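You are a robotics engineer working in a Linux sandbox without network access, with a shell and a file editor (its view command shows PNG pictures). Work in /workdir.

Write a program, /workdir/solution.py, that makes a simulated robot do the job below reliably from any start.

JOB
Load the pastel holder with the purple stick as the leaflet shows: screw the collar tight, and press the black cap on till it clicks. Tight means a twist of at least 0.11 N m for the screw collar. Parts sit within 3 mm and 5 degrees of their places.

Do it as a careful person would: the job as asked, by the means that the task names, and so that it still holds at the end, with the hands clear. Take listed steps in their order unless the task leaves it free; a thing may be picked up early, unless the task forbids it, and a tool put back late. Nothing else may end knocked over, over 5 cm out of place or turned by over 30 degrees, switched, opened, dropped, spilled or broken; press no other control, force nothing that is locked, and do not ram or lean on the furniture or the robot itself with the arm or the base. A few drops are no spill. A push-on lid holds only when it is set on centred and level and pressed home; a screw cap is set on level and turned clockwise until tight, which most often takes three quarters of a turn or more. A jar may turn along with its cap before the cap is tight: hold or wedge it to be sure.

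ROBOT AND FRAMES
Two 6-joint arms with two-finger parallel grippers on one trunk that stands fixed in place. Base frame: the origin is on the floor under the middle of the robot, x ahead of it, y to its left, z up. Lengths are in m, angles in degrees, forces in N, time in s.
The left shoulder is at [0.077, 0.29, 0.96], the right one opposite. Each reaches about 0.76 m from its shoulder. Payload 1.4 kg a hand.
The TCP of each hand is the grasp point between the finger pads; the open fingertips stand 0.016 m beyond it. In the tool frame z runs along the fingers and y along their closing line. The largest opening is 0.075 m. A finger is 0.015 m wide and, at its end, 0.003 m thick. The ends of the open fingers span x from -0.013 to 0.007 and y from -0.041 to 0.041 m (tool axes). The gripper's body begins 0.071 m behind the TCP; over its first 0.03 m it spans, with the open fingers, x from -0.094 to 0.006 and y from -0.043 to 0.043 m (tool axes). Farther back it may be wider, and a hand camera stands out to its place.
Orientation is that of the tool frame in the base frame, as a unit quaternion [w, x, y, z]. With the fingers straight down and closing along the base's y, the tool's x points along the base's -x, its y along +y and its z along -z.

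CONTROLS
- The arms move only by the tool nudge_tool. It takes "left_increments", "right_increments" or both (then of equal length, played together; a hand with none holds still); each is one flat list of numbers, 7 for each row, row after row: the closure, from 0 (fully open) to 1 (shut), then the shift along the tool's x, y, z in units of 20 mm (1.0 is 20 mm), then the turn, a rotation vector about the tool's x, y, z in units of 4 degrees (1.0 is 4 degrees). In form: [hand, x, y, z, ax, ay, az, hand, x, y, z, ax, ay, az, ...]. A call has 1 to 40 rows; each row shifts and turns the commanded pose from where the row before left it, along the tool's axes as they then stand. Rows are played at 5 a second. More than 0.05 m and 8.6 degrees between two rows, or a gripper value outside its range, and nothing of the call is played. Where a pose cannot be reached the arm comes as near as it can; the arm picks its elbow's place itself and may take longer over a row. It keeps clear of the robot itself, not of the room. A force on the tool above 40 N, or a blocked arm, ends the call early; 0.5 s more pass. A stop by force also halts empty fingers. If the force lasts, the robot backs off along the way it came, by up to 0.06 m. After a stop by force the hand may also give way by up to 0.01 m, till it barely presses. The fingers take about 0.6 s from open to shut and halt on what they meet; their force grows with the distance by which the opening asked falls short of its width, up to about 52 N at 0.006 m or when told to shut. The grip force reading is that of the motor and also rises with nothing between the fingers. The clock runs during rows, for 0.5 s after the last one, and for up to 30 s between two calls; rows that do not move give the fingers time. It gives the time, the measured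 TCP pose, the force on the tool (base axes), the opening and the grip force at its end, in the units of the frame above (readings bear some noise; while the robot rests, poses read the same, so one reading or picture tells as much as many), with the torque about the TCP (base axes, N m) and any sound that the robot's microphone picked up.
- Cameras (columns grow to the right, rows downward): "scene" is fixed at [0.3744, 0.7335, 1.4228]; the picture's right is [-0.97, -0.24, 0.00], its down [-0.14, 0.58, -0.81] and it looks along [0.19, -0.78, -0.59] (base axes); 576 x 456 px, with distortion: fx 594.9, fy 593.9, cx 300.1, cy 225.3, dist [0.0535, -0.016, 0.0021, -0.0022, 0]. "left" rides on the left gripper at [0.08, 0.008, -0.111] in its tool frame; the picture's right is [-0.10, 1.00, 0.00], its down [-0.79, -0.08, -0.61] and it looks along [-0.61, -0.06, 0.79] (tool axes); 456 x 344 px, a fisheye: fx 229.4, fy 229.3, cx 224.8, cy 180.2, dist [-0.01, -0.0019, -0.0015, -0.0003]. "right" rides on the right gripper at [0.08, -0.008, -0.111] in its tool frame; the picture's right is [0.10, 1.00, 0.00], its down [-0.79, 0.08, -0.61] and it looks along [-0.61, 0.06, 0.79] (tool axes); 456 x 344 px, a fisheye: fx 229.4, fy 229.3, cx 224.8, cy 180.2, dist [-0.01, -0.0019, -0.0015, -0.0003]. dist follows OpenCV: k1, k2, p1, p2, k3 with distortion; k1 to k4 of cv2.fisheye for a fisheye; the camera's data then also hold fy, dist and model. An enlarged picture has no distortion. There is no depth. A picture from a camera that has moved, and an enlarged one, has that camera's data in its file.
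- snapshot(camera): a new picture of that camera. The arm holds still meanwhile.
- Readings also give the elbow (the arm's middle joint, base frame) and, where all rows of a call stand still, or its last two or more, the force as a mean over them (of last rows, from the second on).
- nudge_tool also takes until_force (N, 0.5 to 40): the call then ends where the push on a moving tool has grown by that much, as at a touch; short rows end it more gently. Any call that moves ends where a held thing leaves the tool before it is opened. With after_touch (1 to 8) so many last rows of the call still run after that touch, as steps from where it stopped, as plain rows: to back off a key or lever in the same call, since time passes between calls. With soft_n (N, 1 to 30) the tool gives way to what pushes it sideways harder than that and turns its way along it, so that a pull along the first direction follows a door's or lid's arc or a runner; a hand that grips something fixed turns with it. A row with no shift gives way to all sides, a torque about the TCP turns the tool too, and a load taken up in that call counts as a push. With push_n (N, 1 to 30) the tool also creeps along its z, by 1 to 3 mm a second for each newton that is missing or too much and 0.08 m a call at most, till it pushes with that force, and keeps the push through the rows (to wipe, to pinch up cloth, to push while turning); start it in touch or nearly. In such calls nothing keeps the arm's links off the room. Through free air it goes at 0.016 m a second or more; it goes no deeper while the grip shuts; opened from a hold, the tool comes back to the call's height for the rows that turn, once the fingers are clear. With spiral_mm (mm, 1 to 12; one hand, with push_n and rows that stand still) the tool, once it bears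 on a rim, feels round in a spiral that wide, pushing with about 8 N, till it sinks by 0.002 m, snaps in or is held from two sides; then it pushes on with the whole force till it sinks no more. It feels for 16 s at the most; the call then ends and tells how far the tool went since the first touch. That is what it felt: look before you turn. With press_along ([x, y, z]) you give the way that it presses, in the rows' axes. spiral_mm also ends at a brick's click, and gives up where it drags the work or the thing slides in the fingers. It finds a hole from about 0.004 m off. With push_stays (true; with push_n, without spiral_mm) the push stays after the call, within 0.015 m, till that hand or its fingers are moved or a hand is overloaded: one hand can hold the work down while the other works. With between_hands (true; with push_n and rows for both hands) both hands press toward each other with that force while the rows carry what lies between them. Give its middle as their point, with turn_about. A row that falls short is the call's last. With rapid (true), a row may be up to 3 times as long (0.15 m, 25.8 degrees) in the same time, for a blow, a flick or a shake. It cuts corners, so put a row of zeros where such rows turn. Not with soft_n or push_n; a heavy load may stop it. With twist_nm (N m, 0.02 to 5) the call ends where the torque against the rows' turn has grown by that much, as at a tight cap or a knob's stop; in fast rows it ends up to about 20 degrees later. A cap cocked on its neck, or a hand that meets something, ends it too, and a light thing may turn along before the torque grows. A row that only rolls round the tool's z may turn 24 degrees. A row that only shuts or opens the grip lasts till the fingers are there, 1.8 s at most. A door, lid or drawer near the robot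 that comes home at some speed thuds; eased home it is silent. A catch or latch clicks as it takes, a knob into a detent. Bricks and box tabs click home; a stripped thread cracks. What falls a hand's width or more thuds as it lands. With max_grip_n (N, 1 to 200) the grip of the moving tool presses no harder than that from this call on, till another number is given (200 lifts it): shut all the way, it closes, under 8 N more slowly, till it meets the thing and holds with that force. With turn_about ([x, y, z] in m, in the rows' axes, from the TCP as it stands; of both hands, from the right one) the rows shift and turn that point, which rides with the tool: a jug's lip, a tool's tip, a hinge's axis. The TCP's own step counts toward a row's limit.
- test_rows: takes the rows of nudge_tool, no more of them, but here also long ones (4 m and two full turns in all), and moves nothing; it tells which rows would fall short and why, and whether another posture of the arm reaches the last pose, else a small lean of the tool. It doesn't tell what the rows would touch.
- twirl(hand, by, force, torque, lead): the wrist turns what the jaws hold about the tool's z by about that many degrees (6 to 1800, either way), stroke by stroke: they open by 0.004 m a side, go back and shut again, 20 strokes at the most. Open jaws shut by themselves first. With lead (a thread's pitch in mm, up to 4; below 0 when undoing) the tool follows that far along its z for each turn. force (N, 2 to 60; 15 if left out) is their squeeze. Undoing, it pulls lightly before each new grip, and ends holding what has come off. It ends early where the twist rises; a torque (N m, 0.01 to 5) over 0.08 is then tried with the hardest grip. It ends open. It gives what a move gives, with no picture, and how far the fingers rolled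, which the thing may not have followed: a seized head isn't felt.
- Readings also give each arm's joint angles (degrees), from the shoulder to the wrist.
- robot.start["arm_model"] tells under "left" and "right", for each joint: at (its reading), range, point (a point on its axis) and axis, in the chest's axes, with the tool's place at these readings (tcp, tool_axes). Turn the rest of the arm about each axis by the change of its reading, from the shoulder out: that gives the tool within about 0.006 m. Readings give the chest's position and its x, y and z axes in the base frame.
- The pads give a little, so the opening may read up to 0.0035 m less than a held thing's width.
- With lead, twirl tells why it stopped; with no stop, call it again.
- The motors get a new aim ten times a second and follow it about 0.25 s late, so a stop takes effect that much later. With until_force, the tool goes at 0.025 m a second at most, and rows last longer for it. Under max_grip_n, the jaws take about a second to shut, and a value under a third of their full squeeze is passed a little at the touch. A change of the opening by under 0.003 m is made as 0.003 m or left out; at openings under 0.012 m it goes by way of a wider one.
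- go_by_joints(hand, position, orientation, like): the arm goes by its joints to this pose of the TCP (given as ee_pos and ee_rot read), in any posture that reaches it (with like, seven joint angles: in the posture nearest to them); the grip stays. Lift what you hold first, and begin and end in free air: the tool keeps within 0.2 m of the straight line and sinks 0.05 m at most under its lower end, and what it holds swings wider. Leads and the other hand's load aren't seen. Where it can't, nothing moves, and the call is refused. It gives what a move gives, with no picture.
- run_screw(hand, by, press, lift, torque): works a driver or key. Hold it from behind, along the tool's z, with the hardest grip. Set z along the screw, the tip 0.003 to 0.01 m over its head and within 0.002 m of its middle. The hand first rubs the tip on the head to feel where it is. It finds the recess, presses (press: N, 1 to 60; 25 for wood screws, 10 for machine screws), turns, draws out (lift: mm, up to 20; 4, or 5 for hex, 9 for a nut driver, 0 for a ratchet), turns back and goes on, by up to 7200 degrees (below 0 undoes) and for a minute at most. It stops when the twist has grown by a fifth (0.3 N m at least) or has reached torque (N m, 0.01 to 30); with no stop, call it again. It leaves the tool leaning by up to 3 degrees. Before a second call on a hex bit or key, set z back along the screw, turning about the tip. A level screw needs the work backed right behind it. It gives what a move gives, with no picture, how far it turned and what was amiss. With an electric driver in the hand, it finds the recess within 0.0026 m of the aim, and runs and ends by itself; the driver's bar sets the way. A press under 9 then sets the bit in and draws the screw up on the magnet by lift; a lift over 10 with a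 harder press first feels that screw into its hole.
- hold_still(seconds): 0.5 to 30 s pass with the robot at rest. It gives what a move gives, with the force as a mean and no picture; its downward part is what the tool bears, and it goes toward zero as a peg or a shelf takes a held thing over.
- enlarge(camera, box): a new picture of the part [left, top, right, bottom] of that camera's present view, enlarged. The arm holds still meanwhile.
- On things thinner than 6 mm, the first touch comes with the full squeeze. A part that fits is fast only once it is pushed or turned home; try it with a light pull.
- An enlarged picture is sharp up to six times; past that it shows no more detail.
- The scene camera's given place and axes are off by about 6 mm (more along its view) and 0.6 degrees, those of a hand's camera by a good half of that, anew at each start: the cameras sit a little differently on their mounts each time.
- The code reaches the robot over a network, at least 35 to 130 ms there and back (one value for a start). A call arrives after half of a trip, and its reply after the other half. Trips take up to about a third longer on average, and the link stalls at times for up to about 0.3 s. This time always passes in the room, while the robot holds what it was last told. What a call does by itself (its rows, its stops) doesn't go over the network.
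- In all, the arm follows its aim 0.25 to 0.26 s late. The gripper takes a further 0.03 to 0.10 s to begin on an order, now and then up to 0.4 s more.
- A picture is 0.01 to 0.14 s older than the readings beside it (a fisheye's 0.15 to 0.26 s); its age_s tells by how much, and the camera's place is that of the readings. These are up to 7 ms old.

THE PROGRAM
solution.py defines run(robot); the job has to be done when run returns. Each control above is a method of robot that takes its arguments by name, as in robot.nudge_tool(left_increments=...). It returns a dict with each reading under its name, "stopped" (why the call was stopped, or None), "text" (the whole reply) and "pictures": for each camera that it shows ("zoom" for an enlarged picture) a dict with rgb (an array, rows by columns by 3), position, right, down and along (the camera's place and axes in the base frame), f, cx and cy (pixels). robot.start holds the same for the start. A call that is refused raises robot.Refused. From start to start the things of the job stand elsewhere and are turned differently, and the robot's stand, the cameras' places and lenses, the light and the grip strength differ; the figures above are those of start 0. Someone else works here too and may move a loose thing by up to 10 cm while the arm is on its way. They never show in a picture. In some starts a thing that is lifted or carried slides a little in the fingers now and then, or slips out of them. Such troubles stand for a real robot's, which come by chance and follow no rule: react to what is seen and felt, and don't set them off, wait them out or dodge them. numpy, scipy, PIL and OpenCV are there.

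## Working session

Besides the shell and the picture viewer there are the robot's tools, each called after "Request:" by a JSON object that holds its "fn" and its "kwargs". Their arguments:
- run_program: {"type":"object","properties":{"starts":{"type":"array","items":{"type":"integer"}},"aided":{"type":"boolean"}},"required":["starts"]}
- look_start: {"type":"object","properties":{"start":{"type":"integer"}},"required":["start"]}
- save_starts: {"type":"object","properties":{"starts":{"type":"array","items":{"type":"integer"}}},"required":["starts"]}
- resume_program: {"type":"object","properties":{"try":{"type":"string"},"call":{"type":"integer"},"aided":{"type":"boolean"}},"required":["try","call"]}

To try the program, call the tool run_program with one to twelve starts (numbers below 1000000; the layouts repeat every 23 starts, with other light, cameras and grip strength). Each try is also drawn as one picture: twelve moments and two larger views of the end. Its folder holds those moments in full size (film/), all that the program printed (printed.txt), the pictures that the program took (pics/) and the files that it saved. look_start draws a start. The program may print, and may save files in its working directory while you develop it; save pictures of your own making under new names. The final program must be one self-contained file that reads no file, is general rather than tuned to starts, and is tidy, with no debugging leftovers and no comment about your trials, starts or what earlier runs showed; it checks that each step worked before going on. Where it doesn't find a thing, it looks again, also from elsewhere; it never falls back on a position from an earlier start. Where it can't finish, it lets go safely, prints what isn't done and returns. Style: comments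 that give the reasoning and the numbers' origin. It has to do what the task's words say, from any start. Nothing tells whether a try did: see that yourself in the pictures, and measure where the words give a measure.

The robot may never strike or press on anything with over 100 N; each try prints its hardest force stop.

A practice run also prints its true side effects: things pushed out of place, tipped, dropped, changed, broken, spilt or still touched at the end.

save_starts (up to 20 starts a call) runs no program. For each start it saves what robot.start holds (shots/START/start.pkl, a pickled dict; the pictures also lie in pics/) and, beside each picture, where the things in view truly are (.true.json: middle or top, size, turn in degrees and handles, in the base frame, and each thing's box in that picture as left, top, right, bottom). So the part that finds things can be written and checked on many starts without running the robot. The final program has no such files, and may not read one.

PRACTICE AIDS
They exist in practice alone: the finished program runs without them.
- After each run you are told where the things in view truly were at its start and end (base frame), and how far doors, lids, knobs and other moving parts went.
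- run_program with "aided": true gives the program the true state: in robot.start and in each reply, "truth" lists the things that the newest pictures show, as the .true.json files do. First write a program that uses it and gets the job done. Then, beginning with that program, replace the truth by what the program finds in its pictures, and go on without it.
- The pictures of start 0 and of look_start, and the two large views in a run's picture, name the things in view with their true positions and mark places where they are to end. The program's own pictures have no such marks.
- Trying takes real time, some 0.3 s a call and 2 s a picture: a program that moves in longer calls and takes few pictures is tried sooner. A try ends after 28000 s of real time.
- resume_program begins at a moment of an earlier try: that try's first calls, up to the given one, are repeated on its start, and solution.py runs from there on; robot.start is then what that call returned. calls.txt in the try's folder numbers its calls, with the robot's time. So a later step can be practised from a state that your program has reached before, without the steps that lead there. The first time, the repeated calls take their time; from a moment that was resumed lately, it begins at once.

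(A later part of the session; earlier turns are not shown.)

```bash
cd /workdir; sed -n 62,175p src/d_arm.py; cat dev/dbg.py
```

```text
    @property
    def opening(self):
        return self.reading('opening')

    def read_pose(self):
        w, x, y, z = self.reading('ee_rot')
        return pose(Rotation.from_quat([x, y, z, w]).as_matrix(), self.reading('ee_pos'))

    def read_joints(self):
        """The angles, refined by the tool's position, which is read five times as finely."""
        q = np.radians(self.reading('joint angles'))[JOINTS]
        T, J, _ = self.forward(q)
        miss = twist_between(T, self.read_pose())
        W = np.r_[[1 / (0.1 * MM)] * 3, [1 / (0.05 * DEG)] * 3]
        A = J * W[:, None]
        return q + np.linalg.solve(A.T @ A + np.eye(6) / (0.05 * DEG) ** 2, A.T @ (W * miss))

    def forward(self, q):
        """The read pose at these angles, its Jacobian and a point on each joint's axis."""
        R, p = np.eye(3), np.zeros(3)
        axes, points = np.empty((6, 3)), np.empty((6, 3))
        for j in range(6):
            axes[j], points[j] = R @ self.axes[j], R @ self.points[j] + p
            R = R @ rot(self.axes[j] * (q[j] - self.zero[j]))
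            p = points[j] - R @ self.points[j]
        T = pose(R, p) @ self.home
        return T, np.vstack([np.cross(axes, T[:3, 3] - points).T, axes.T]), points

    def rates(self, q, point):
        """How a point of the tool frame moves per radian of each joint."""
        T, J, _ = self.forward(q)
        return J[:3] + np.cross(J[3:].T, T[:3, :3] @ point).T

    def error_rates(self, q, sense):
        """The tool's twist per unit of each of the arm's errors."""
        T, J, points = self.forward(q)
        # Weights (N) of upper arm, forearm, wrist and hand, at their middles: only their ratios matter.
        loads = [(15, (points[1] + points[2]) / 2, 1), (10, (points[2] + points[3]) / 2, 2),
                 (5, points[4], 3), (8, T[:3, 3] - 0.11 * T[:3, 2], 5)]
        moment = np.array([sum(w * np.cross(UP, at - points[j]) @ J[3:, j] for w, at, last in loads if last >= j)
                           for j in range(6)])
        off = q - MID_POSTURE
        lean = [np.r_[np.cross(e, T[:3, 3] - self.base), e] for e in np.eye(3)[:2]]
        links = [np.r_[unit(points[j + 1] - points[j]), 0, 0, 0] for j in (1, 2)]
        return np.hstack([J, J * off, J * off ** 2, J * moment, -J * sense, np.eye(6)[:, :3],
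                          np.array(lean + links).T])

    def error(self, q, sense):
        return self.error_rates(q, sense) @ self.errors.x[:-6]

    def tool(self):
        """Where the tool truly is."""
        return twisted(self.read_pose(), self.error(self.read_joints(), self.sense))

    def solve(self, read, seed):
        """Joint angles for a read pose, or None."""
        q = np.array(seed, float)
        weight = np.array([1, 1, 1, 0.2, 0.2, 0.2])
        for _ in range(25):
            T, J, _ = self.forward(q)
            miss = twist_between(T, read) * weight
            if norm(miss) < 0.02 * MM:
                return q
            J = J * weight[:, None]
            step = J.T @ np.linalg.solve(J @ J.T + 1e-5 * np.eye(6), miss)
            q = np.clip(q + step * min(1, 0.5 / np.abs(step).max()), *self.limits.T)
        return None

    def postures(self, reads):
        """Joint angles for many read poses (n x 4 x 4) at once, in closed form; NaN where too far.

        The first joint turns a plane that holds the wrist's middle; three joints bend in that plane.
        """
        up = self.axes[0] * np.sign(self.axes[0][2])
        out = unit(flat(self.points[5] - self.base))
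        frame = np.array([out, np.cross(up, out), up])
        wrist_home = self.points[4] + self.axes[4] * ((self.points[5] - self.points[4]) @ self.axes[4])
        reads = np.concatenate([reads, [self.home]])
        wrist = (reads[:, :3, :3] @ apply(inverse(self.home), wrist_home) + reads[:, :3, 3] - self.base) @ frame.T
        yaw = np.arctan2(wrist[:, 1], wrist[:, 0])
        R = Rotation.from_rotvec(-yaw[:, None] * UP).as_matrix() @ frame @ reads[:, :3, :3]
        pitch, swivel = np.arctan2(R[:, 2, 2], R[:, 0, 2]), np.arcsin(np.clip(R[:, 1, 2], -1, 1))
        hinge = np.cos(pitch)[:, None] * R[:, 2] - np.sin(pitch)[:, None] * R[:, 0]
        roll = -np.arctan2(hinge[:, 1], hinge[:, 0])
        shoulder, elbow, knuckle = ((self.points[1:4] - self.base) @ frame.T) @ [1, 0, 1j]  # in the plane
        wrist = np.hypot(wrist[:, 0], wrist[:, 1]) + 1j * wrist[:, 2]
        span = wrist - np.exp(1j * (pitch - pitch[-1])) * (wrist[-1] - knuckle) - shoulder
        upper, fore, far = abs(elbow - shoulder), abs(knuckle - elbow), np.abs(span)
        with np.errstate(invalid='ignore'):
            lift = np.angle(span) + np.arccos((far ** 2 + upper ** 2 - fore ** 2) / (2 * far * upper))
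            drop = np.angle(span) - np.arccos((far ** 2 + fore ** 2 - upper ** 2) / (2 * far * fore))
        q = np.stack([yaw, lift, drop - lift, pitch - drop, swivel, roll], 1)
        z = self.home[:3, 2]
        ways = np.array([up, -frame[1], -frame[1], -frame[1], np.cross(z, frame[1]), z])
        q = self.zero + (q[:-1] - q[-1]) * np.sign((ways * self.axes).sum(1))
        middle = self.limits.mean(1)
        return middle + (q - middle + np.pi) % (2 * np.pi) - np.pi

    def strain(self, poses):
        """0 for an easy posture, 1 at 5 degrees from a joint's stop or at a nearly straight elbow."""
        offsets, place, lean = self.errors.x[:6], self.errors.x[30:33], [*self.errors.x[33:35], 0]
        q = self.postures(inverse(turned(pose(np.eye(3), place), rot(lean), self.base)) @ poses) - offsets
        room = np.minimum(q - self.limits[:, 0], self.limits[:, 1] - q) / DEG
        room[:, 2] = np.minimum(room[:, 2], (q[:, 2] / DEG - 25) / 1.5)
        room[:, 4] -= 10  # the wrist locks where this joint nears its stops
        return np.nan_to_num((np.maximum(25 - room.min(1), 0) / 20) ** 2, nan=np.inf)

    def joints_for(self, T, seed=None, sense=None):
        """Joint angles that truly put the tool at T, or None."""
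        sense = self.sense if sense is None else sense
        if seed is None:
            seed = self.postures(T[None])[0]
            if np.isnan(seed).any():
                return None
"""dev harness: concatenates src/*.py, logs calls, checkpoints"""
import glob,pickle,sys,time,os,numpy as np,cv2,copy,types,traceback
def load(src='/workdir/src'):
    m=types.ModuleType('sol'); sys.modules['sol']=m
    code=''.join(open(f).read()+'\n\n' for f in sorted(glob.glob(src+'/*.py')))
    fn='/tmp/sol_cat_%d.py'%os.getuid(); open(fn,'w').write(code)
    exec(compile(code,fn,'exec'),m.__dict__); return m
S=load(); globals().update({k:v for k,v in S.__dict__.items() if not k.startswith('__')})
np.set_printoptions(precision=1,suppress=True,linewidth=220)
SHAPES=['BARREL','COLLET','STICK','COLLAR','CAP','BOARD','BLOCK','RACK','LEAFLET','FINGER_TIP','FINGER_ROOT','LINK','TRUNK']
NAMES={BARREL:'holder barrel',COLLET:'collet',STICK:'purple pastel stick',COLLAR:'screw collar',CAP:'holder cap'}
class PK(pickle.Pickler):
    def persistent_id(s,o):
        if isinstance(o,(Convex,Turned)):
            for n in SHAPES:
                if o is getattr(S,n): return n
            for i,h in enumerate(S.HAND):
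                if o is h: return i
        if isinstance(o,Spy): return 'spy'
class UP_(pickle.Unpickler):
    def persistent_load(s,n): return None if n=='spy' else S.HAND[n] if isinstance(n,int) else getattr(S,n.replace('FOREARM','LINK'))
Thing.berth=0.0
def dump(o,fn):
    with open(fn,'wb') as f: PK(f).dump(o)
def undump(fn): return UP_(open(fn,'rb')).load()
class Spy:
    def __init__(s,robot,n=0):
        s.r=robot; s.start=robot.start; s.Refused=robot.Refused; s.n=n; s.f=open('log.txt','w'); s.truth={}; s.take(robot.start); s.quiet=False; s.k=0; s.t0=time.time()
    def take(s,r):
        for t in r.get('truth') or []: s.truth[t['name']]=t
    def p(s,*a): print(*a,file=s.f); s.f.flush()
    def __getattr__(s,name):
        def f(**kw):
            r=getattr(s.r,name)(**kw); s.n+=1; s.take(r)
            if 't' in r and (not s.quiet or r['stopped']):
                hs=[h for h in('left','right') if h+'_increments' in kw or kw.get('hand')==h] or ['left','right']
                ex={k:v for k,v in r.items() if not k.startswith(('left_','right_','chest','left joints','right joints','stop')) and k not in('text','t','pictures','truth')}
                for h in hs: s.p('   #%d t%.0f %s%s'%(s.n,r['t'],h[0],'' if name=='nudge_tool' else ' '+name),np.array(r[h+'_ee_pos'])*1e3,'F',np.array(r.get(h+'_mean force',r[h+'_contact_force'])),'M',r[h+'_ft_torque'],'op %.0f/%.0f'%(r[h+'_opening']*1e3,r[h+'_grasp_force']),('STOP '+r['stopped']) if r['stopped'] else '',ex or '')
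            return r
        return f
    def show(s,*names):
        s.p('   TRUE',*['%s %s y%d t%d |'%(n.split()[-1],np.array(t['centre'])*1e3,t.get('yaw',0),t.get('tilt',0)) for n,t in s.truth.items() if 'centre' in t and any(k in n for k in names)])
def draw(view,things,scale=1,others=(),color=(0,0,255)):
    im=cv2.resize(np.clip(view.rgb[...,::-1],0,255).astype(np.uint8),None,fx=scale,fy=scale,interpolation=cv2.INTER_CUBIC)
    for t in things:
        P,_=shown_edges(view,t,(*things,*others))
        for u in view.project(P): cv2.circle(im,tuple(int(round(a*4)) for a in (u+.5)*scale-.5),3,color,-1,cv2.LINE_AA,2)
    return im
def wire(view,things,im=None,color=(0,255,255),scale=1):
    if im is None: im=cv2.resize(np.clip(view.rgb[...,::-1],0,255).astype(np.uint8),None,fx=scale,fy=scale,interpolation=cv2.INTER_CUBIC)
    for t in things:
        if not hasattr(t.shape,'corners'): continue
        C=t.shape.corners; on=np.abs(C@t.shape.planes[:,:3].T+t.shape.planes[:,3])<2e-5
        for i in range(len(C)):
            for j in range(i):
                if (on[i]&on[j]).sum()>=2:
                    u=(view.project(apply(t.T,np.linspace(C[i],C[j],8)))+.5)*scale-.5
                    if np.abs(u).max()<5000: cv2.polylines(im,[np.round(u*4).astype(np.int32)],False,color,1,cv2.LINE_AA,2)
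    return im
def gam(im,g=0.55): return (255*(im/255.)**g).astype(np.uint8)
def last(): return sorted(glob.glob('/workdir/runs/*'))[-1]
def true_thing(t,shape):
    ax=np.cos(t['tilt']*DEG)*UP+np.sin(t['tilt']*DEG)*level(t['yaw']*DEG)
    return standing(shape,np.array(t['centre']),ax)
def slim(view):
    v=copy.copy(view); v.rgb=np.clip(np.round(v.rgb),0,255).astype(np.uint8); v.smooth=None; v.__dict__.pop('cache',None); return v
def fat(v):
    v.rgb=v.rgb.astype(np.float32); v.smooth=cv2.GaussianBlur(v.rgb,(0,0),0.7 if v.model else 1.0); return v
def fmt(x):
    if isinstance(x,Thing): return '%s%s%s'%(x.shape.name.split()[-1],x.at*1e3,x.axis*100)
    if isinstance(x,Turned): return x.name
    if isinstance(x,Arm): return x.hand
    if isinstance(x,(float,np.floating)): return '%.4f'%x
    if isinstance(x,np.ndarray): return ('T%s z%s x%s'%(x[:3,3]*1e3,x[:3,2]*100,x[:3,0]*100)) if x.shape==(4,4) else str(x*1e3) if x.size<8 else 'arr'
    if isinstance(x,(list,tuple)): return '('+', '.join(fmt(y) for y in x)+')'
    if isinstance(x,dict): return fmt(list(x.values()))
    if isinstance(x,View): return 'view'
    return str(x)
def trace(spy,cls,names,after=None):
    for n in names:
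        if not hasattr(cls,n): continue
        def mk(n,f):
            def g(self,*a,**k):
                if cls is S.Job: spy.p('>',n,*[fmt(x) for x in a],'#%d'%spy.n)
                t=time.process_time(); r=f(self,*a,**k); spy.p('<' if cls is S.Job else '  <',n,fmt(r),'cpu %.1f'%(time.process_time()-t))
                if after and n in after: after[n](self)
                return r
            g.__name__=n
            return g
        setattr(cls,n,mk(n,getattr(cls,n)))
def hook_fits(spy,save=True):
    f=S.fit_things
    def g(views,things,cov,reach,others=(),**kw):
        big=len(things)>1
        if big and save: spy.k+=1; dump(([slim(v) for v in views],things,cov,reach,others,dict(spy.truth)),'fit%03d.pkl'%spy.k)
        r=f(views,things,cov,reach,others,**kw)
        if big:
            if save: cv2.imwrite('fit%03d.jpg'%spy.k,np.hstack([cv2.resize(draw(v,things),(560,560)) for v in views]))
            spy.p('  FIT',spy.k,r*100)
            for t in things:
                u=spy.truth.get(NAMES[t.shape]); spy.p('       ',fmt(t),*(['true',np.array(u['centre'])*1e3,u['tilt']] if u else []))
        return r
    S.fit_things=g
def ck(j,name,**extra):
    spy=j.rig.robot; dump((spy.n,j,extra),'ck_%s.pkl'%name); spy.p('CHECKPOINT',name,'call',spy.n)
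def unck(robot,fn):
    n,j,extra=undump('/workdir/runs/'+fn); spy=Spy(robot,n) if robot else None; j.rig.robot=spy
    return spy,j
```

```bash
cd /workdir; for s in 48 51 53 55 57 58 61 63 64 65 66 68; do echo "== $s"; grep -E "< tighten|PRINT|snap|END" runs/036_start$s/log.txt | cut -c1-170; done
```

```text
== 48
< tighten 0.1900 cpu 2.7
< tighten 0.1200 cpu 1.1
< tighten 0.1700 cpu 2.7
< tighten 0.1800 cpu 2.7
< tighten 0.1700 cpu 2.7
< tighten 0.2200 cpu 2.8
   #633 t1187 r [520.6 -48.  922.8] F [-2.6 -1.5 11.9] M [0.0, 0.06, -0.01] op 10/0  {'heard': 'snap'}
END
== 51
< tighten 0.1700 cpu 1.0
< tighten 0.2000 cpu 1.1
< tighten 0.1800 cpu 1.1
< tighten 0.2500 cpu 1.2
   #582 t1094 r [522.9   3.4 924.2] F [ 1.2  0.7 10.2] M [-0.04, -0.01, -0.02] op 8/0  {'heard': 'snap'}
END
== 53
< tighten 0.1500 cpu 0.8
< tighten 0.1800 cpu 2.5
< tighten 0.1600 cpu 2.5
< tighten 0.1500 cpu 2.5
< tighten 0.1200 cpu 2.6
< tighten 0.1700 cpu 2.6
< tighten 0.1600 cpu 0.8
< tighten 0.2000 cpu 0.8
< tighten 0.1400 cpu 1.1
< tighten 0.1300 cpu 1.0
< tighten 0.2100 cpu 0.8
   #935 t1778 r [567.4 -96.4 938.4] F [-1.7 -0.2 -0.5] M [0.03, 0.02, 0.0] op 10/0  {'heard': 'snap'}
END
== 55
< tighten 0.2100 cpu 0.8
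PRINT the cap is no longer where it was
   #453 t822 l [520.8  48.7 920. ] F [-2.9  1.5 12.1] M [0.04, 0.02, 0.02] op 7/0  {'heard': 'snap'}
END
== 57
PRINT the collar is no longer where it was
< tighten 0.3600 cpu 3.1
   #469 t874 r [469.1 -95.7 921.6] F [-0.4 -0.3  9.7] M [-0.04, 0.06, -0.05] op 9/0  {'heard': 'snap'}
END
== 58
< tighten 0.1900 cpu 0.9
< tighten 0.1900 cpu 0.8
< tighten 0.2000 cpu 0.8
< tighten 0.2600 cpu 1.0
PRINT the left arm was stopped: stopped in row 6 (left hand): the held thing left the tool; the commanded pose is now the measured one
   #673 t1308 l [516.   40.9 927.4] F [-0.9  0.5 10.5] M [0.03, 0.06, -0.03] op 10/0  {'heard': 'snap'}
END
== 61
< tighten 0.2100 cpu 3.5
   #411 t724 r [519.3 -52.8 918.4] F [-2.1 -1.5  8.7] M [0.03, -0.04, 0.03] op 10/0  {'heard': 'snap'}
END
== 63
PRINT the collet is no longer where it was
< tighten 0.2800 cpu 1.0
   #487 t852 l [512.7  -0.7 922.2] F [ 0.1  0.2 10.4] M [-0.05, -0.07, -0.01] op 10/0  {'heard': 'snap'}
END
== 64
PRINT the collet is no longer where it was
< tighten 0.2400 cpu 1.1
   #479 t833 r [567.7 -49.8 918.5] F [ 0.6  0.1 10.8] M [0.04, -0.03, 0.0] op 7/0  {'heard': 'snap'}
END
== 65
< tighten 0.2500 cpu 1.3
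PRINT the cap is no longer where it was
   #429 t750 r [515.1 -45.8 925. ] F [ 1.3  0.4 10.6] M [-0.01, -0.01, 0.01] op 9/0  {'heard': 'snap'}
END
== 66
< tighten 0.3200 cpu 0.7
   #412 t719 l [577.3  -0.1 910.9] F [-1.9  1.3  9.6] M [-0.06, 0.04, 0.01] op 8/0 STOP stopped in row 5 (left hand): the arm was blocked (hand on something outside); the
PRINT the left arm was stopped: stopped in row 5 (left hand): the arm was blocked (hand on something outside); the commanded pose is now the measured one
END
== 68
< tighten 0.2300 cpu 0.8
   #443 t833 l [518.5  52.6 919.8] F [-1.7  0.7  9.6] M [-0.03, -0.02, 0.0] op 9/0  {'heard': 'snap'}
END
```

```bash
cd /workdir; ls runs/036_start53 | grep -v -E "fit|rec|ref"; cat runs/036_start53/printed.txt | head -30; awk '/> fasten/,/< fasten/' runs/036_start53/log.txt | grep -v -E "CAL|FIT" | cut -c1-200 | awk '/> tighten/,/< tighten/' | head -90
```

```text
calls.txt
ck_fasten.pkl
ck_find_collet.pkl
ck_make_room.pkl
ck_press_cap.pkl
film
film.png
log.txt
pics
printed.txt
solution.py
> tighten #321
> sweep [523.6 610.9 698.1] 0.6981 #321
< sweep (right, 0.5236, 0.9599, 0.2618) cpu 0.2
   #322 t575 r [ 558.9 -100.4  910.1] F [-2.6  0.3 -1.7] M [0.03, -0.08, 0.02] op 60/0  
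   #323 t576 r go_by_joints [ 559.3 -101.4  910.4] F [-2.7 -1.1 -1.4] M [-0.01, -0.03, -0.02] op 60/0  
   #324 t577 r [ 558.7 -100.5  910.3] F [-1.  -0.3 -0.6] M [-0.01, 0.01, 0.0] op 60/0  
   #325 t579 r [565.  -97.6 876.5] F [2.5 0.8 0.6] M [-0.03, 0.01, 0.03] op 60/0  
   #326 t581 r [565.5 -97.9 876.5] F [3.  0.8 1.8] M [-0.08, 0.12, 0.02] op 32/58  
   #327 t582 r [565.3 -98.3 872.4] F [-0.7 -0.8 10.6] M [-0.02, 0.27, -0.01] op 32/59  
   #328 t584 r [564.6 -97.4 869.2] F [-4.7 -1.6 17.9] M [-0.03, 0.45, 0.06] op 32/59  
   #329 t586 r [564.8 -96.5 869. ] F [-4.2 -1.2 18.4] M [-0.06, 0.41, 0.06] op 32/58  
   #330 t589 r [562.2 -91.2 870.7] F [-3.1 -0.7 18.1] M [-0.04, 0.26, 0.16] op 32/58  
   #331 t590 r [564.2 -93.  876.5] F [-0.3  0.1  3.7] M [-0.02, 0.13, -0.04] op 32/58  
   #332 t591 r [564.2 -92.9 876.4] F [1.2 0.3 1.1] M [-0.02, 0.03, 0.01] op 60/0  
   #333 t594 r [565.9 -98.3 878.1] F [-4.5 -1.1 -1.1] M [-0.02, -0.03, -0.04] op 60/0  
   #334 t596 r [566.1 -98.3 878.3] F [-2.8 -0.4  0. ] M [0.04, 0.0, -0.04] op 33/59  
   #335 t597 r [565.5 -97.6 874.7] F [-0.2  0.3 11.8] M [-0.04, 0.22, 0.06] op 33/59  
   #336 t599 r [565.6 -97.9 871.9] F [-2.5 -0.6 17.6] M [-0.07, 0.41, 0.0] op 33/59  
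   #337 t600 r [566.3 -97.9 871.5] F [-2.5 -0.4 19.5] M [-0.09, 0.43, -0.01] op 33/59  
   #338 t603 r [563.4 -90.6 871.9] F [-6.4 -3.3 19.2] M [0.02, 0.27, 0.15] op 33/59  
   #339 t605 r [565.  -91.8 878.9] F [3.2 0.6 4.7] M [-0.02, 0.07, -0.03] op 33/59  
   #340 t606 r [561.6 -93.  873.7] F [1.7 0.6 1.1] M [0.0, -0.03, -0.02] op 60/0  
   #341 t608 r [552.3 -97.7 919.3] F [-1.7 -1.4 -0.7] M [0.0, -0.04, 0.01] op 60/0  
< tighten 0.1500 cpu 0.8
> tighten #370
> sweep [523.6 610.9 698.1] 0.6981 #370
< sweep (right, 0.5236, 0.9599, 0.2618) cpu 0.2
   #371 t679 r [ 559.2 -102.8  907.6] F [-1.7  0.1 -0.7] M [-0.01, 0.0, -0.05] op 60/0  
   #372 t680 r go_by_joints [ 559.2 -102.8  907.7] F [-1.1 -0.6 -1.2] M [0.01, -0.01, -0.06] op 60/0  
   #373 t682 r [564.5 -98.6 875.6] F [-1.5 -0.4 -0.4] M [-0.06, 0.0, -0.03] op 60/0  
   #374 t684 r [564.8 -98.5 875.9] F [1.2 0.5 0.6] M [-0.04, 0.09, 0.0] op 33/59  
   #375 t685 r [564.6 -98.6 871.9] F [-0.3  0.1  9.2] M [-0.02, 0.17, 0.01] op 33/59  
   #376 t687 r [564.9 -99.6 868.9] F [-2.7 -0.3 17.2] M [-0.04, 0.36, 0.01] op 33/58  
   #377 t688 r [565.3 -99.4 868.6] F [-2.9 -0.7 18. ] M [-0.06, 0.37, 0.03] op 33/58  
   #378 t691 r [564.2 -92.3 869.1] F [-3.1 -0.6 21.1] M [-0.09, 0.28, 0.21] op 33/59  
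   #379 t693 r [565.2 -92.9 875.9] F [-1.8 -1.2  2.9] M [-0.05, 0.07, -0.04] op 33/59  
   #380 t694 r [564.4 -91.  876. ] F [-1.6 -0.2  1. ] M [0.03, 0.05, 0.0] op 60/0  
   #381 t697 r [567.2 -97.7 878.2] F [0.4 0.1 1.4] M [-0.01, -0.02, -0.02] op 60/0  
   #382 t699 r [567.3 -97.7 878.2] F [0.5 0.4 0.4] M [-0.02, 0.02, -0.06] op 33/59  
   #383 t700 r [566.5 -97.2 874.1] F [-2.4 -0.8  9.8] M [-0.02, 0.17, -0.03] op 33/59  
   #384 t702 r [566.9 -97.2 871.4] F [-1.8 -0.3 19.3] M [-0.07, 0.35, 0.04] op 33/59  
   #385 t703 r [567.3 -97.4 871.3] F [-2.8 -0.9 18.6] M [-0.04, 0.39, 0.0] op 33/59  
   #386 t706 r [566.3 -90.3 870.9] F [-5.1 -3.  20.8] M [0.0, 0.34, 0.18] op 33/59  
   #387 t708 r [568.  -91.3 878.5] F [-2.6 -1.2  0.8] M [0.03, -0.01, -0.05] op 33/59  
   #388 t709 r [568.1 -91.4 878.6] F [-1.5 -0.4  0.3] M [-0.01, 0.02, 0.0] op 60/0  
   #389 t712 r [558.3 -96.1 922.5] F [-1.6 -0.7 -2.1] M [0.0, -0.02, 0.04] op 60/0  
< tighten 0.1800 cpu 2.5
> tighten #417
> sweep [523.6 610.9 698.1] 0.6981 #417
< sweep (right, 0.5236, 0.9599, 0.2618) cpu 0.2
   #418 t778 r [ 562.1 -102.1  912.3] F [-0.5  0.3 -0.4] M [0.0, 0.02, -0.03] op 60/0  
   #419 t778 r go_by_joints [ 562.3 -102.5  912.5] F [ 0.4  0.7 -0.5] M [-0.02, 0.0, -0.04] op 60/0  
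   #420 t780 r [565.2 -99.6 875.9] F [-0.3 -0.4  1. ] M [-0.05, 0.05, -0.03] op 60/0  
   #421 t782 r [565.6 -99.5 876. ] F [1.1 0.3 0.6] M [-0.02, 0.04, 0.01] op 33/59  
   #422 t784 r [565.2 -99.  872.1] F [-0.3  0.  12.1] M [-0.07, 0.22, 0.0] op 33/59  
   #423 t786 r [565.2 -97.9 868.8] F [-5.  -1.5 18. ] M [-0.02, 0.31, 0.07] op 33/58  
   #424 t787 r [565.6 -97.6 868.6] F [-5.9 -1.9 19. ] M [0.03, 0.33, -0.01] op 33/59  
   #425 t790 r [562.2 -91.9 870.1] F [-2.9 -0.6 18.8] M [-0.12, 0.19, 0.16] op 33/58  
   #426 t792 r [563.7 -92.7 876.4] F [-2.  -1.9  2.6] M [-0.03, 0.01, -0.03] op 33/59  
   #427 t793 r [563.7 -92.7 876.4] F [-1.3 -0.6  0.8] M [-0.01, 0.01, 0.02] op 60/0  
   #428 t796 r [567.  -97.2 878.6] F [-1.5  0.2  0.1] M [0.0, 0.01, -0.03] op 60/0  
   #429 t797 r [567.1 -97.2 878.7] F [0.4 0.7 0.4] M [-0.04, 0.02, -0.08] op 32/59  
   #430 t799 r [566.8 -97.4 874.8] F [-2.  -0.3  9.7] M [0.0, 0.19, 0.0] op 32/59  
   #431 t800 r [567.4 -96.4 871.8] F [-4.4 -1.2 17.8] M [0.01, 0.32, 0.05] op 32/59  
   #432 t802 r [567.6 -95.9 871.5] F [-3.9 -1.4 19. ] M [-0.04, 0.31, 0.02] op 32/59  
   #433 t805 r [564.3 -89.7 872.2] F [-4.9 -2.9 19. ] M [0.0, 0.3, 0.17] op 32/59  
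   #434 t806 r [565.8 -90.3 878.8] F [-3.3 -2.1  1.2] M [-0.04, 0.04, -0.04] op 32/59  
   #435 t808 r [565.9 -90.3 878.9] F [-1.6 -1.1  0.7] M [0.03, 0.04, 0.0] op 60/0  
   #436 t810 r [555.8 -95.2 923.2] F [4.  1.3 0.5] M [0.02, 0.02, 0.02] op 60/0  
< tighten 0.1600 cpu 2.5
> tighten #464
> sweep [523.6 610.9 698.1] 0.6981 #464
< sweep (right, 0.5236, 0.9599, 0.2618) cpu 0.2
   #465 t878 r [ 560.3 -102.3  910.6] F [-1.4 -0.4 -0.4] M [0.01, -0.05, -0.05] op 60/0  
   #466 t878 r go_by_joints [ 560.5 -102.6  911. ] F [-1.4 -1.  -1.7] M [0.03, -0.02, -0.07] op 60/0  
   #467 t881 r [564.2 -98.6 875.5] F [-1.6  0.3 -0.2] M [0.01, -0.03, -0.01] op 60/0  
   #468 t882 r [564.6 -98.7 875.8] F [1.4 0.1 0.4] M [-0.03, 0.1, -0.01] op 32/59  
   #469 t883 r [564.3 -99.8 871.8] F [-1.5  0.1  8.8] M [0.02, 0.17, -0.01] op 32/59  
   #470 t885 r [564.5 -99.1 868.6] F [-1.9 -0.7 19.9] M [-0.06, 0.41, 0.06] op 32/59  
   #471 t886 r [564.2 -97.8 868.2] F [-5.3 -2.1 19.6] M [-0.02, 0.38, 0.04] op 32/59  
   #472 t890 r [561.3 -93.  870. ] F [-1.4  0.1 19.1] M [-0.17, 0.3, 0.15] op 32/59  
   #473 t891 r [562.6 -94.7 876. ] F [-2.6  0.2  3.1] M [-0.04, 0.01, -0.04] op 32/59  
   #474 t892 r [562.9 -95.  876.1] F [-0.2  0.4  0.7] M [0.05, 0.02, -0.03] op 60/0  
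   #475 t895 r [565.7 -98.  877.5] F [-2.8 -1.6 -1.2] M [0.03, 0.01, -0.05] op 60/0  
   #476 t896 r [566.1 -98.  877.8] F [-0.5  0.1  0.3] M [0.02, -0.02, -0.04] op 33/59  
   #477 t898 r [565.9 -98.5 874. ] F [-0.1  0.  10.6] M [0.04, 0.19, -0.05] op 33/59  
   #478 t900 r [566.5 -99.  870.5] F [-2.  -0.1 20. ] M [0.02, 0.34, 0.01] op 33/59  
   #479 t901 r [566.5 -98.8 870.2] F [-4.7 -1.2 18.8] M [0.03, 0.32, -0.04] op 33/59  
   #480 t904 r [565.3 -91.4 870.6] F [-4.1 -2.2 20.4] M [-0.04, 0.23, 0.19] op 33/59  
   #481 t906 r [567.  -92.1 878. ] F [1.7 0.4 5.4] M [-0.04, 0.1, -0.01] op 33/59  
```

```bash
cd /workdir; awk '/> fasten/,/< fasten/' runs/036_start53/log.txt | grep -E "TRUE|< tighten|< seat_of|< screw|< sweep" | cut -c1-330; awk '/> press_cap/,/END/' runs/036_start53/log.txt | cut -c1-220 | grep -v CAL | head -70
```

```text
< sweep (right, 0.7854, 1.3963, -0.6109) cpu 0.2
< screw None cpu 3.7
< sweep (right, 0.5236, 0.9599, 0.2618) cpu 0.2
< tighten 0.1500 cpu 0.8
< seat_of (collar[ 571.3 -102.7  859.2][ -0.8  -0.6 100. ], 0.0604) cpu 1.5
   TRUE collet [ 566. -101.  851.] y-47 t0 | stick [ 568. -100.  867.] y143 t0 | collar [567. -99. 861.] y77 t0 | cap [ 399. -181.  754.] y176 t90 | barrel [567. -99. 800.] y-5 t0 | board [ 537. -100.  760.] y-90 t0 |
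< sweep (right, 0.7854, 1.3963, -0.6109) cpu 0.2
< screw None cpu 2.3
< sweep (right, 0.5236, 0.9599, 0.2618) cpu 0.2
< tighten 0.1800 cpu 2.5
< seat_of (collar[ 571.1 -102.5  859.4][ -0.    0.3 100. ], 0.0606) cpu 1.5
   TRUE collet [ 566. -101.  851.] y-47 t0 | stick [567. -99. 867.] y-156 t0 | collar [567. -99. 861.] y132 t0 | cap [ 399. -181.  754.] y176 t90 | barrel [567. -99. 800.] y55 t0 | board [ 537. -100.  760.] y-90 t0 |
< sweep (right, 0.7854, 1.3963, -0.6109) cpu 0.2
< screw None cpu 1.4
< sweep (right, 0.5236, 0.9599, 0.2618) cpu 0.2
< tighten 0.1600 cpu 2.5
< seat_of (collar[ 570.3 -102.7  860.4][ -0.9  -0.6 100. ], 0.0600) cpu 1.5
   TRUE collet [ 566. -101.  851.] y-47 t0 | stick [ 567. -100.  867.] y-102 t0 | collar [567. -99. 861.] y-177 t0 | cap [ 399. -181.  754.] y176 t90 | barrel [567. -99. 800.] y107 t0 | board [ 538. -100.  760.] y-90 t0 |
< sweep (right, 0.7854, 1.3963, -0.6109) cpu 0.1
< screw None cpu 3.6
< sweep (right, 0.5236, 0.9599, 0.2618) cpu 0.2
< tighten 0.1500 cpu 2.5
< seat_of (collar[ 570.2 -102.8  860.8][ -0.    0.3 100. ], 0.0601) cpu 1.6
   TRUE collet [ 566. -101.  851.] y-47 t0 | stick [567. -99. 867.] y-54 t0 | collar [567. -99. 861.] y-129 t0 | cap [ 399. -181.  754.] y176 t90 | barrel [567. -99. 800.] y155 t0 | board [ 538. -100.  760.] y-90 t0 |
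< sweep (right, 0.7854, 1.3963, -0.6109) cpu 0.2
< screw None cpu 3.5
< sweep (right, 0.5236, 0.9599, 0.2618) cpu 0.2
< tighten 0.1200 cpu 2.6
< seat_of (collar[ 570.4 -102.6  860.4][ -0.9  -0.6 100. ], 0.0600) cpu 1.6
   TRUE collet [ 566. -101.  851.] y-47 t0 | stick [568. -99. 867.] y2 t0 | collar [568. -99. 861.] y-77 t0 | cap [ 399. -181.  754.] y176 t90 | barrel [568. -99. 800.] y-153 t0 | board [ 538. -100.  760.] y-90 t0 |
< sweep (right, 0.7854, 1.3963, -0.6109) cpu 0.2
< screw None cpu 2.0
< sweep (right, 0.5236, 0.9599, 0.2618) cpu 0.2
< tighten 0.1700 cpu 2.6
< seat_of (collar[ 571.2 -102.8  860.3][ -0.9  -0.4 100. ], 0.0602) cpu 1.5
   TRUE collet [ 566. -101.  851.] y-47 t0 | stick [568. -99. 867.] y53 t0 | collar [568. -99. 861.] y-26 t0 | cap [ 399. -181.  754.] y176 t90 | barrel [568. -99. 800.] y-102 t0 | board [ 538. -100.  760.] y-90 t0 |
< sweep (right, 0.7854, 1.3963, -0.6109) cpu 0.2
< screw None cpu 3.4
< sweep (right, 0.5236, 0.9599, 0.2618) cpu 0.2
< tighten 0.1600 cpu 0.8
< seat_of (collar[ 571.  -102.8  860.5][ -0.7  -0.2 100. ], 0.0602) cpu 1.5
   TRUE collet [ 566. -101.  851.] y-47 t0 | stick [568. -99. 867.] y107 t0 | collar [568. -99. 861.] y27 t0 | cap [ 399. -181.  754.] y176 t90 | barrel [568. -99. 800.] y-49 t0 | board [539. -99. 760.] y-90 t0 |
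< sweep (right, 0.7854, 1.3963, -0.6109) cpu 0.1
< screw None cpu 1.4
< sweep (right, 0.5236, 0.9599, 0.2618) cpu 0.2
< tighten 0.2000 cpu 0.8
< seat_of (collar[ 570.8 -102.2  861.1][ -0.8  -0.4 100. ], 0.0601) cpu 1.6
   TRUE collet [ 566. -101.  851.] y-47 t0 | stick [568. -98. 867.] y170 t0 | collar [568. -99. 861.] y87 t0 | cap [ 399. -181.  754.] y176 t90 | barrel [568. -99. 800.] y11 t0 | board [539. -99. 760.] y-90 t0 |
< sweep (right, 0.7854, 1.3963, -0.6109) cpu 0.2
< screw None cpu 1.4
< sweep (right, 0.5236, 0.9599, 0.2618) cpu 0.2
< tighten 0.1400 cpu 1.1
< seat_of (collar[ 571.  -102.5  860.6][ -0.8  -0.3 100. ], 0.0601) cpu 1.6
   TRUE collet [ 566. -101.  851.] y-47 t0 | stick [569. -99. 867.] y-131 t0 | collar [569. -99. 861.] y143 t0 | cap [ 399. -181.  754.] y176 t90 | barrel [569. -99. 800.] y67 t0 | board [539. -99. 760.] y-90 t0 |
< sweep (right, 0.7854, 1.3963, -0.6109) cpu 0.1
< screw None cpu 1.4
< sweep (right, 0.5236, 0.9599, 0.2618) cpu 0.2
< tighten 0.1300 cpu 1.0
< seat_of (collar[ 571.4 -102.4  860.5][ -1.   -0.5 100. ], 0.0600) cpu 1.5
   TRUE collet [ 566. -101.  851.] y-47 t0 | stick [568. -99. 867.] y-73 t0 | collar [569. -99. 861.] y-157 t0 | cap [ 399. -181.  754.] y176 t90 | barrel [569. -99. 800.] y127 t0 | board [539. -99. 760.] y-90 t0 |
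< sweep (right, 0.7854, 1.3963, -0.6109) cpu 0.1
< screw None cpu 4.6
< sweep (right, 0.5236, 0.9599, 0.2618) cpu 0.2
< tighten 0.2100 cpu 0.8
< seat_of (collar[ 572.2 -102.3  860.6][ -0.8  -0.6 100. ], 0.0600) cpu 1.5
   TRUE collet [ 566. -101.  851.] y-47 t0 | stick [569. -99. 867.] y-21 t0 | collar [570. -99. 861.] y-105 t0 | cap [ 399. -181.  754.] y176 t90 | barrel [570. -99. 800.] y179 t0 | board [540. -99. 760.] y-90 t0 |
> press_cap #929
   #930 t1769 l [ 207.6  382.4 1011.3] F [ 0.6 -1.  -0.9] M [-0.03, 0.0, -0.03] op 75/0  
   #931 t1770 l go_by_joints [ 207.8  382.4 1010.8] F [-0.3  0.3 -1.1] M [0.0, -0.04, -0.02] op 75/0  
   #932 t1775 r [571.3 -96.3 965.8] F [-2.6 -0.5 -1.4] M [0.0, -0.05, 0.02] op 12/0  
   #933 t1776 r go_by_joints [571.2 -96.1 965.9] F [-1.9 -0.1 -0.5] M [0.02, -0.01, 0.0] op 15/0  
   #935 t1778 r [567.4 -96.4 938.4] F [-1.7 -0.2 -0.5] M [0.03, 0.02, 0.0] op 10/0  {'heard': 'snap'}
  < miss 0.0036 cpu 0.0
   #936 t1780 r [570.3 -94.3 939.8] F [-2.6 -1.2 -1. ] M [0.07, -0.07, 0.02] op 10/0  
   #937 t1781 r [570.5 -94.3 940. ] F [-0.2 -0.3 -0.2] M [0.01, 0.02, -0.02] op 10/0  
  < miss 0.0014 cpu 0.0
   #938 t1783 r [572.  -93.4 941.5] F [2.1 0.6 0.4] M [0.04, -0.05, 0.01] op 10/0  
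   #939 t1784 r [571.4 -94.  940.8] F [-1.1 -0.5 -0.6] M [0.05, 0.0, -0.01] op 10/0  
  < miss 0.0023 cpu 0.0
   #940 t1786 r [569.6 -94.3 939.8] F [ 0.6  0.2 -0.3] M [0.04, -0.02, -0.01] op 10/0  
   #941 t1787 r [569.2 -93.9 939.7] F [1.2 0.4 0.7] M [-0.01, 0.01, 0.01] op 10/0  
  < miss 0.0002 cpu 0.0
   #942 t1788 r [568.7 -94.2 936.5] F [ 0.1 -0.8  1.1] M [-0.03, -0.01, 0.0] op 10/0  
   #943 t1790 r [568.3 -93.9 935. ] F [-1.5 -0.3  1. ] M [-0.02, 0.08, -0.01] op 10/0  
   #944 t1791 r [568.2 -93.8 934.6] F [-3.7 -1.6  1.6] M [0.01, 0.05, -0.01] op 10/0  
   #945 t1792 r [568.7 -93.8 936.3] F [0.9 0.  1.1] M [-0.02, 0.03, -0.02] op 10/0  
  < sink 0.0007 cpu 0.0
   #946 t1794 r [567.  -94.6 933.5] F [-2.9 -1.3  3.9] M [0.0, 0.02, 0.03] op 10/0  
   #947 t1795 r [566.9 -94.6 932.4] F [1.9 1.1 9.7] M [-0.02, 0.04, 0.0] op 10/0  
   #948 t1797 r [568.  -93.9 931. ] F [-0.1  0.1 11.8] M [-0.04, 0.0, 0.0] op 10/0  
   #949 t1798 r [572.1 -91.8 930.9] F [ 0.7  0.3 15. ] M [-0.06, 0.08, 0.0] op 10/0  
   #950 t1800 r [573.9 -91.1 929.8] F [-2.  -0.2 16.3] M [-0.08, 0.09, -0.03] op 10/0  
   #951 t1802 r [575.9 -90.3 929.4] F [-2.1 -0.7 19.6] M [-0.1, 0.14, -0.01] op 10/0  
   #952 t1803 r [576.5 -90.3 928.3] F [-4.8 -1.3 21.1] M [-0.1, 0.14, -0.01] op 10/0  
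   #953 t1805 r [577.5 -89.9 926.8] F [-7.6 -1.9 23.5] M [-0.18, 0.11, -0.01] op 10/0  
   #954 t1806 r [574.5 -89.2 936.4] F [-3.6 -1.5  2. ] M [0.0, -0.01, 0.01] op 10/0  
   #955 t1809 r [574.4 -89.3 969. ] F [ 1.9  1.3 -0.1] M [0.0, 0.04, 0.06] op 10/0  
< press_cap None cpu 0.4
   TRUE collet [ 566. -101.  851.] y-47 t0 | stick [568. -99. 867.] y-24 t0 | collar [569. -99. 861.] y-104 t0 | cap [569. -99. 888.] y-73 t0 | barrel [569. -99. 800.] y-180 t0 | board [540. -99. 760.] y-90 t0 |
> recover #955
   #956 t1810 l [ 208.2  382.4 1010.6] F [-0.1 -0.   0. ] M [-0.01, -0.01, -0.02] op 75/0  
> lay_aside left #956
< lay_aside None cpu 0.0
> lay_aside left #956
< lay_aside None cpu 0.0
   #957 t1811 r [574.  -89.1 968.5] F [-0.7 -0.4 -0.2] M [-0.04, -0.01, -0.01] op 10/0  
> lay_aside right #957
< lay_aside None cpu 0.0
   #958 t1816 r [ 207.9 -384.7 1009.2] F [-0.8  1.4 -0.7] M [-0.01, -0.01, 0.03] op 10/0  
   #959 t1817 r go_by_joints [ 208.2 -383.8 1009.5] F [-1.4  0.2 -1.2] M [-0.02, -0.03, 0.0] op 10/0  
   #960 t1818 r [ 208.2 -383.6 1009.6] F [ 0.2 -0.4  0.2] M [0.0, 0.01, 0.0] op 10/0  
> lay_aside right #960
< lay_aside None cpu 0.0
< recover None cpu 0.1
END
```

```bash
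cd /workdir; for s in 48 51 53 55 57 58 61 63 64 65 66 68; do echo "== $s"; python3 - <<EOF
import re
L=open('runs/036_start$s/log.txt').read().split('\n')
out=[]
for l in L:
    if l.startswith('< tighten'): out.append('T'+l.split()[2][:4])
    if l.startswith('< screw'): out.append('S')
    if l.startswith('> press_cap'): out.append('P')
    if 'TRUE' in l:
        d={m[0]:(m[1],int(m[2]),int(m[3])) for m in re.findall(r'(\w+) \[([^\]]*)\] y(-?\d+) t(\d+)',l)}
        if 'collar' in d and 'barrel' in d and float(d['collar'][0].split()[-1])>840:
            out.append('[%d z%s c%s]'%((d['collar'][1]-d['barrel'][1])%360,d['collar'][0].split()[-1],d['cap'][0].split()[-1] if 'cap' in d else ''))
print(' '.join(out))
EOF
done
```

```text
== 48
[27 z865. c762.] [27 z865. c762.] S T0.19 [27 z861. c762.] S T0.12 [27 z861. c762.] S T0.17 [27 z861. c762.] S T0.18 [27 z861. c762.] S T0.17 [26 z861. c762.] S T0.22 [27 z861. c762.] [26 z861. c888.] [26 z861. c888.] P [27 z861. c887.]
== 51
[162 z865. c762.] [162 z865. c762.] S T0.17 [162 z861. c762.] S T0.20 [162 z861. c762.] S T0.18 [162 z861. c762.] S T0.25 [162 z861. c762.] [162 z861. c888.] [162 z861. c888.] P [162 z861. c887.]
== 53
[77 z865. c754.] [77 z865. c754.] S T0.15 [82 z861. c754.] S T0.18 [77 z861. c754.] S T0.16 [76 z861. c754.] S T0.15 [76 z861. c754.] S T0.12 [76 z861. c754.] S T0.17 [76 z861. c754.] S T0.16 [76 z861. c754.] S T0.20 [76 z861. c754.] S T0.14 [76 z861. c754.] S T0.13 [76 z861. c754.] S T0.21 [76 z861. c754.] [76 z861. c888.] [76 z861. c888.] P [76 z861. c888.]
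== 55
[112 z865. c762.] [112 z865. c762.] S T0.21 [110 z861. c762.] [110 z861. c762.] [110 z861. c888.] [110 z861. c888.] P [111 z861. c887.]
== 57
[81 z865. c762.] [81 z865. c762.] S T0.36 [81 z861. c762.] [81 z861. c888.] [81 z861. c888.] P [81 z861. c887.]
== 58
[230 z865. c762.] [230 z865. c762.] S T0.19 [230 z861. c762.] S T0.19 [230 z861. c762.] S T0.20 [231 z861. c762.] S T0.26 [231 z861. c762.] [231 z861. c762.] [231 z861. c762.] [231 z861. c762.] [231 z861. c762.] [231 z861. c888.] [231 z861. c888.] P [231 z861. c887.]
== 61
[253 z865. c762.] [253 z865. c762.] S T0.21 [252 z861. c762.] [252 z861. c888.] [252 z861. c888.] P [252 z861. c887.]
== 63
[143 z865. c762.] [143 z865. c762.] S T0.28 [144 z861. c762.] [144 z861. c888.] [144 z861. c888.] P [144 z861. c887.]
== 64
[195 z865. c762.] [195 z865. c762.] S T0.24 [196 z861. c762.] [196 z861. c888.] [196 z861. c888.] P [196 z861. c887.]
== 65
[202 z865. c754.] [202 z865. c754.] S T0.25 [202 z861. c754.] [202 z861. c754.] [202 z861. c888.] [202 z861. c888.] P [202 z861. c887.]
== 66
[264 z865. c762.] [264 z865. c762.] S T0.32 [264 z861. c762.] [264 z861. c888.] [264 z861. c888.] P P [264 z861. c887.]
== 68
[158 z865. c762.] [158 z865. c762.] S T0.23 [158 z861. c762.] [158 z861. c888.] [158 z861. c888.] P [158 z861. c887.]
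```

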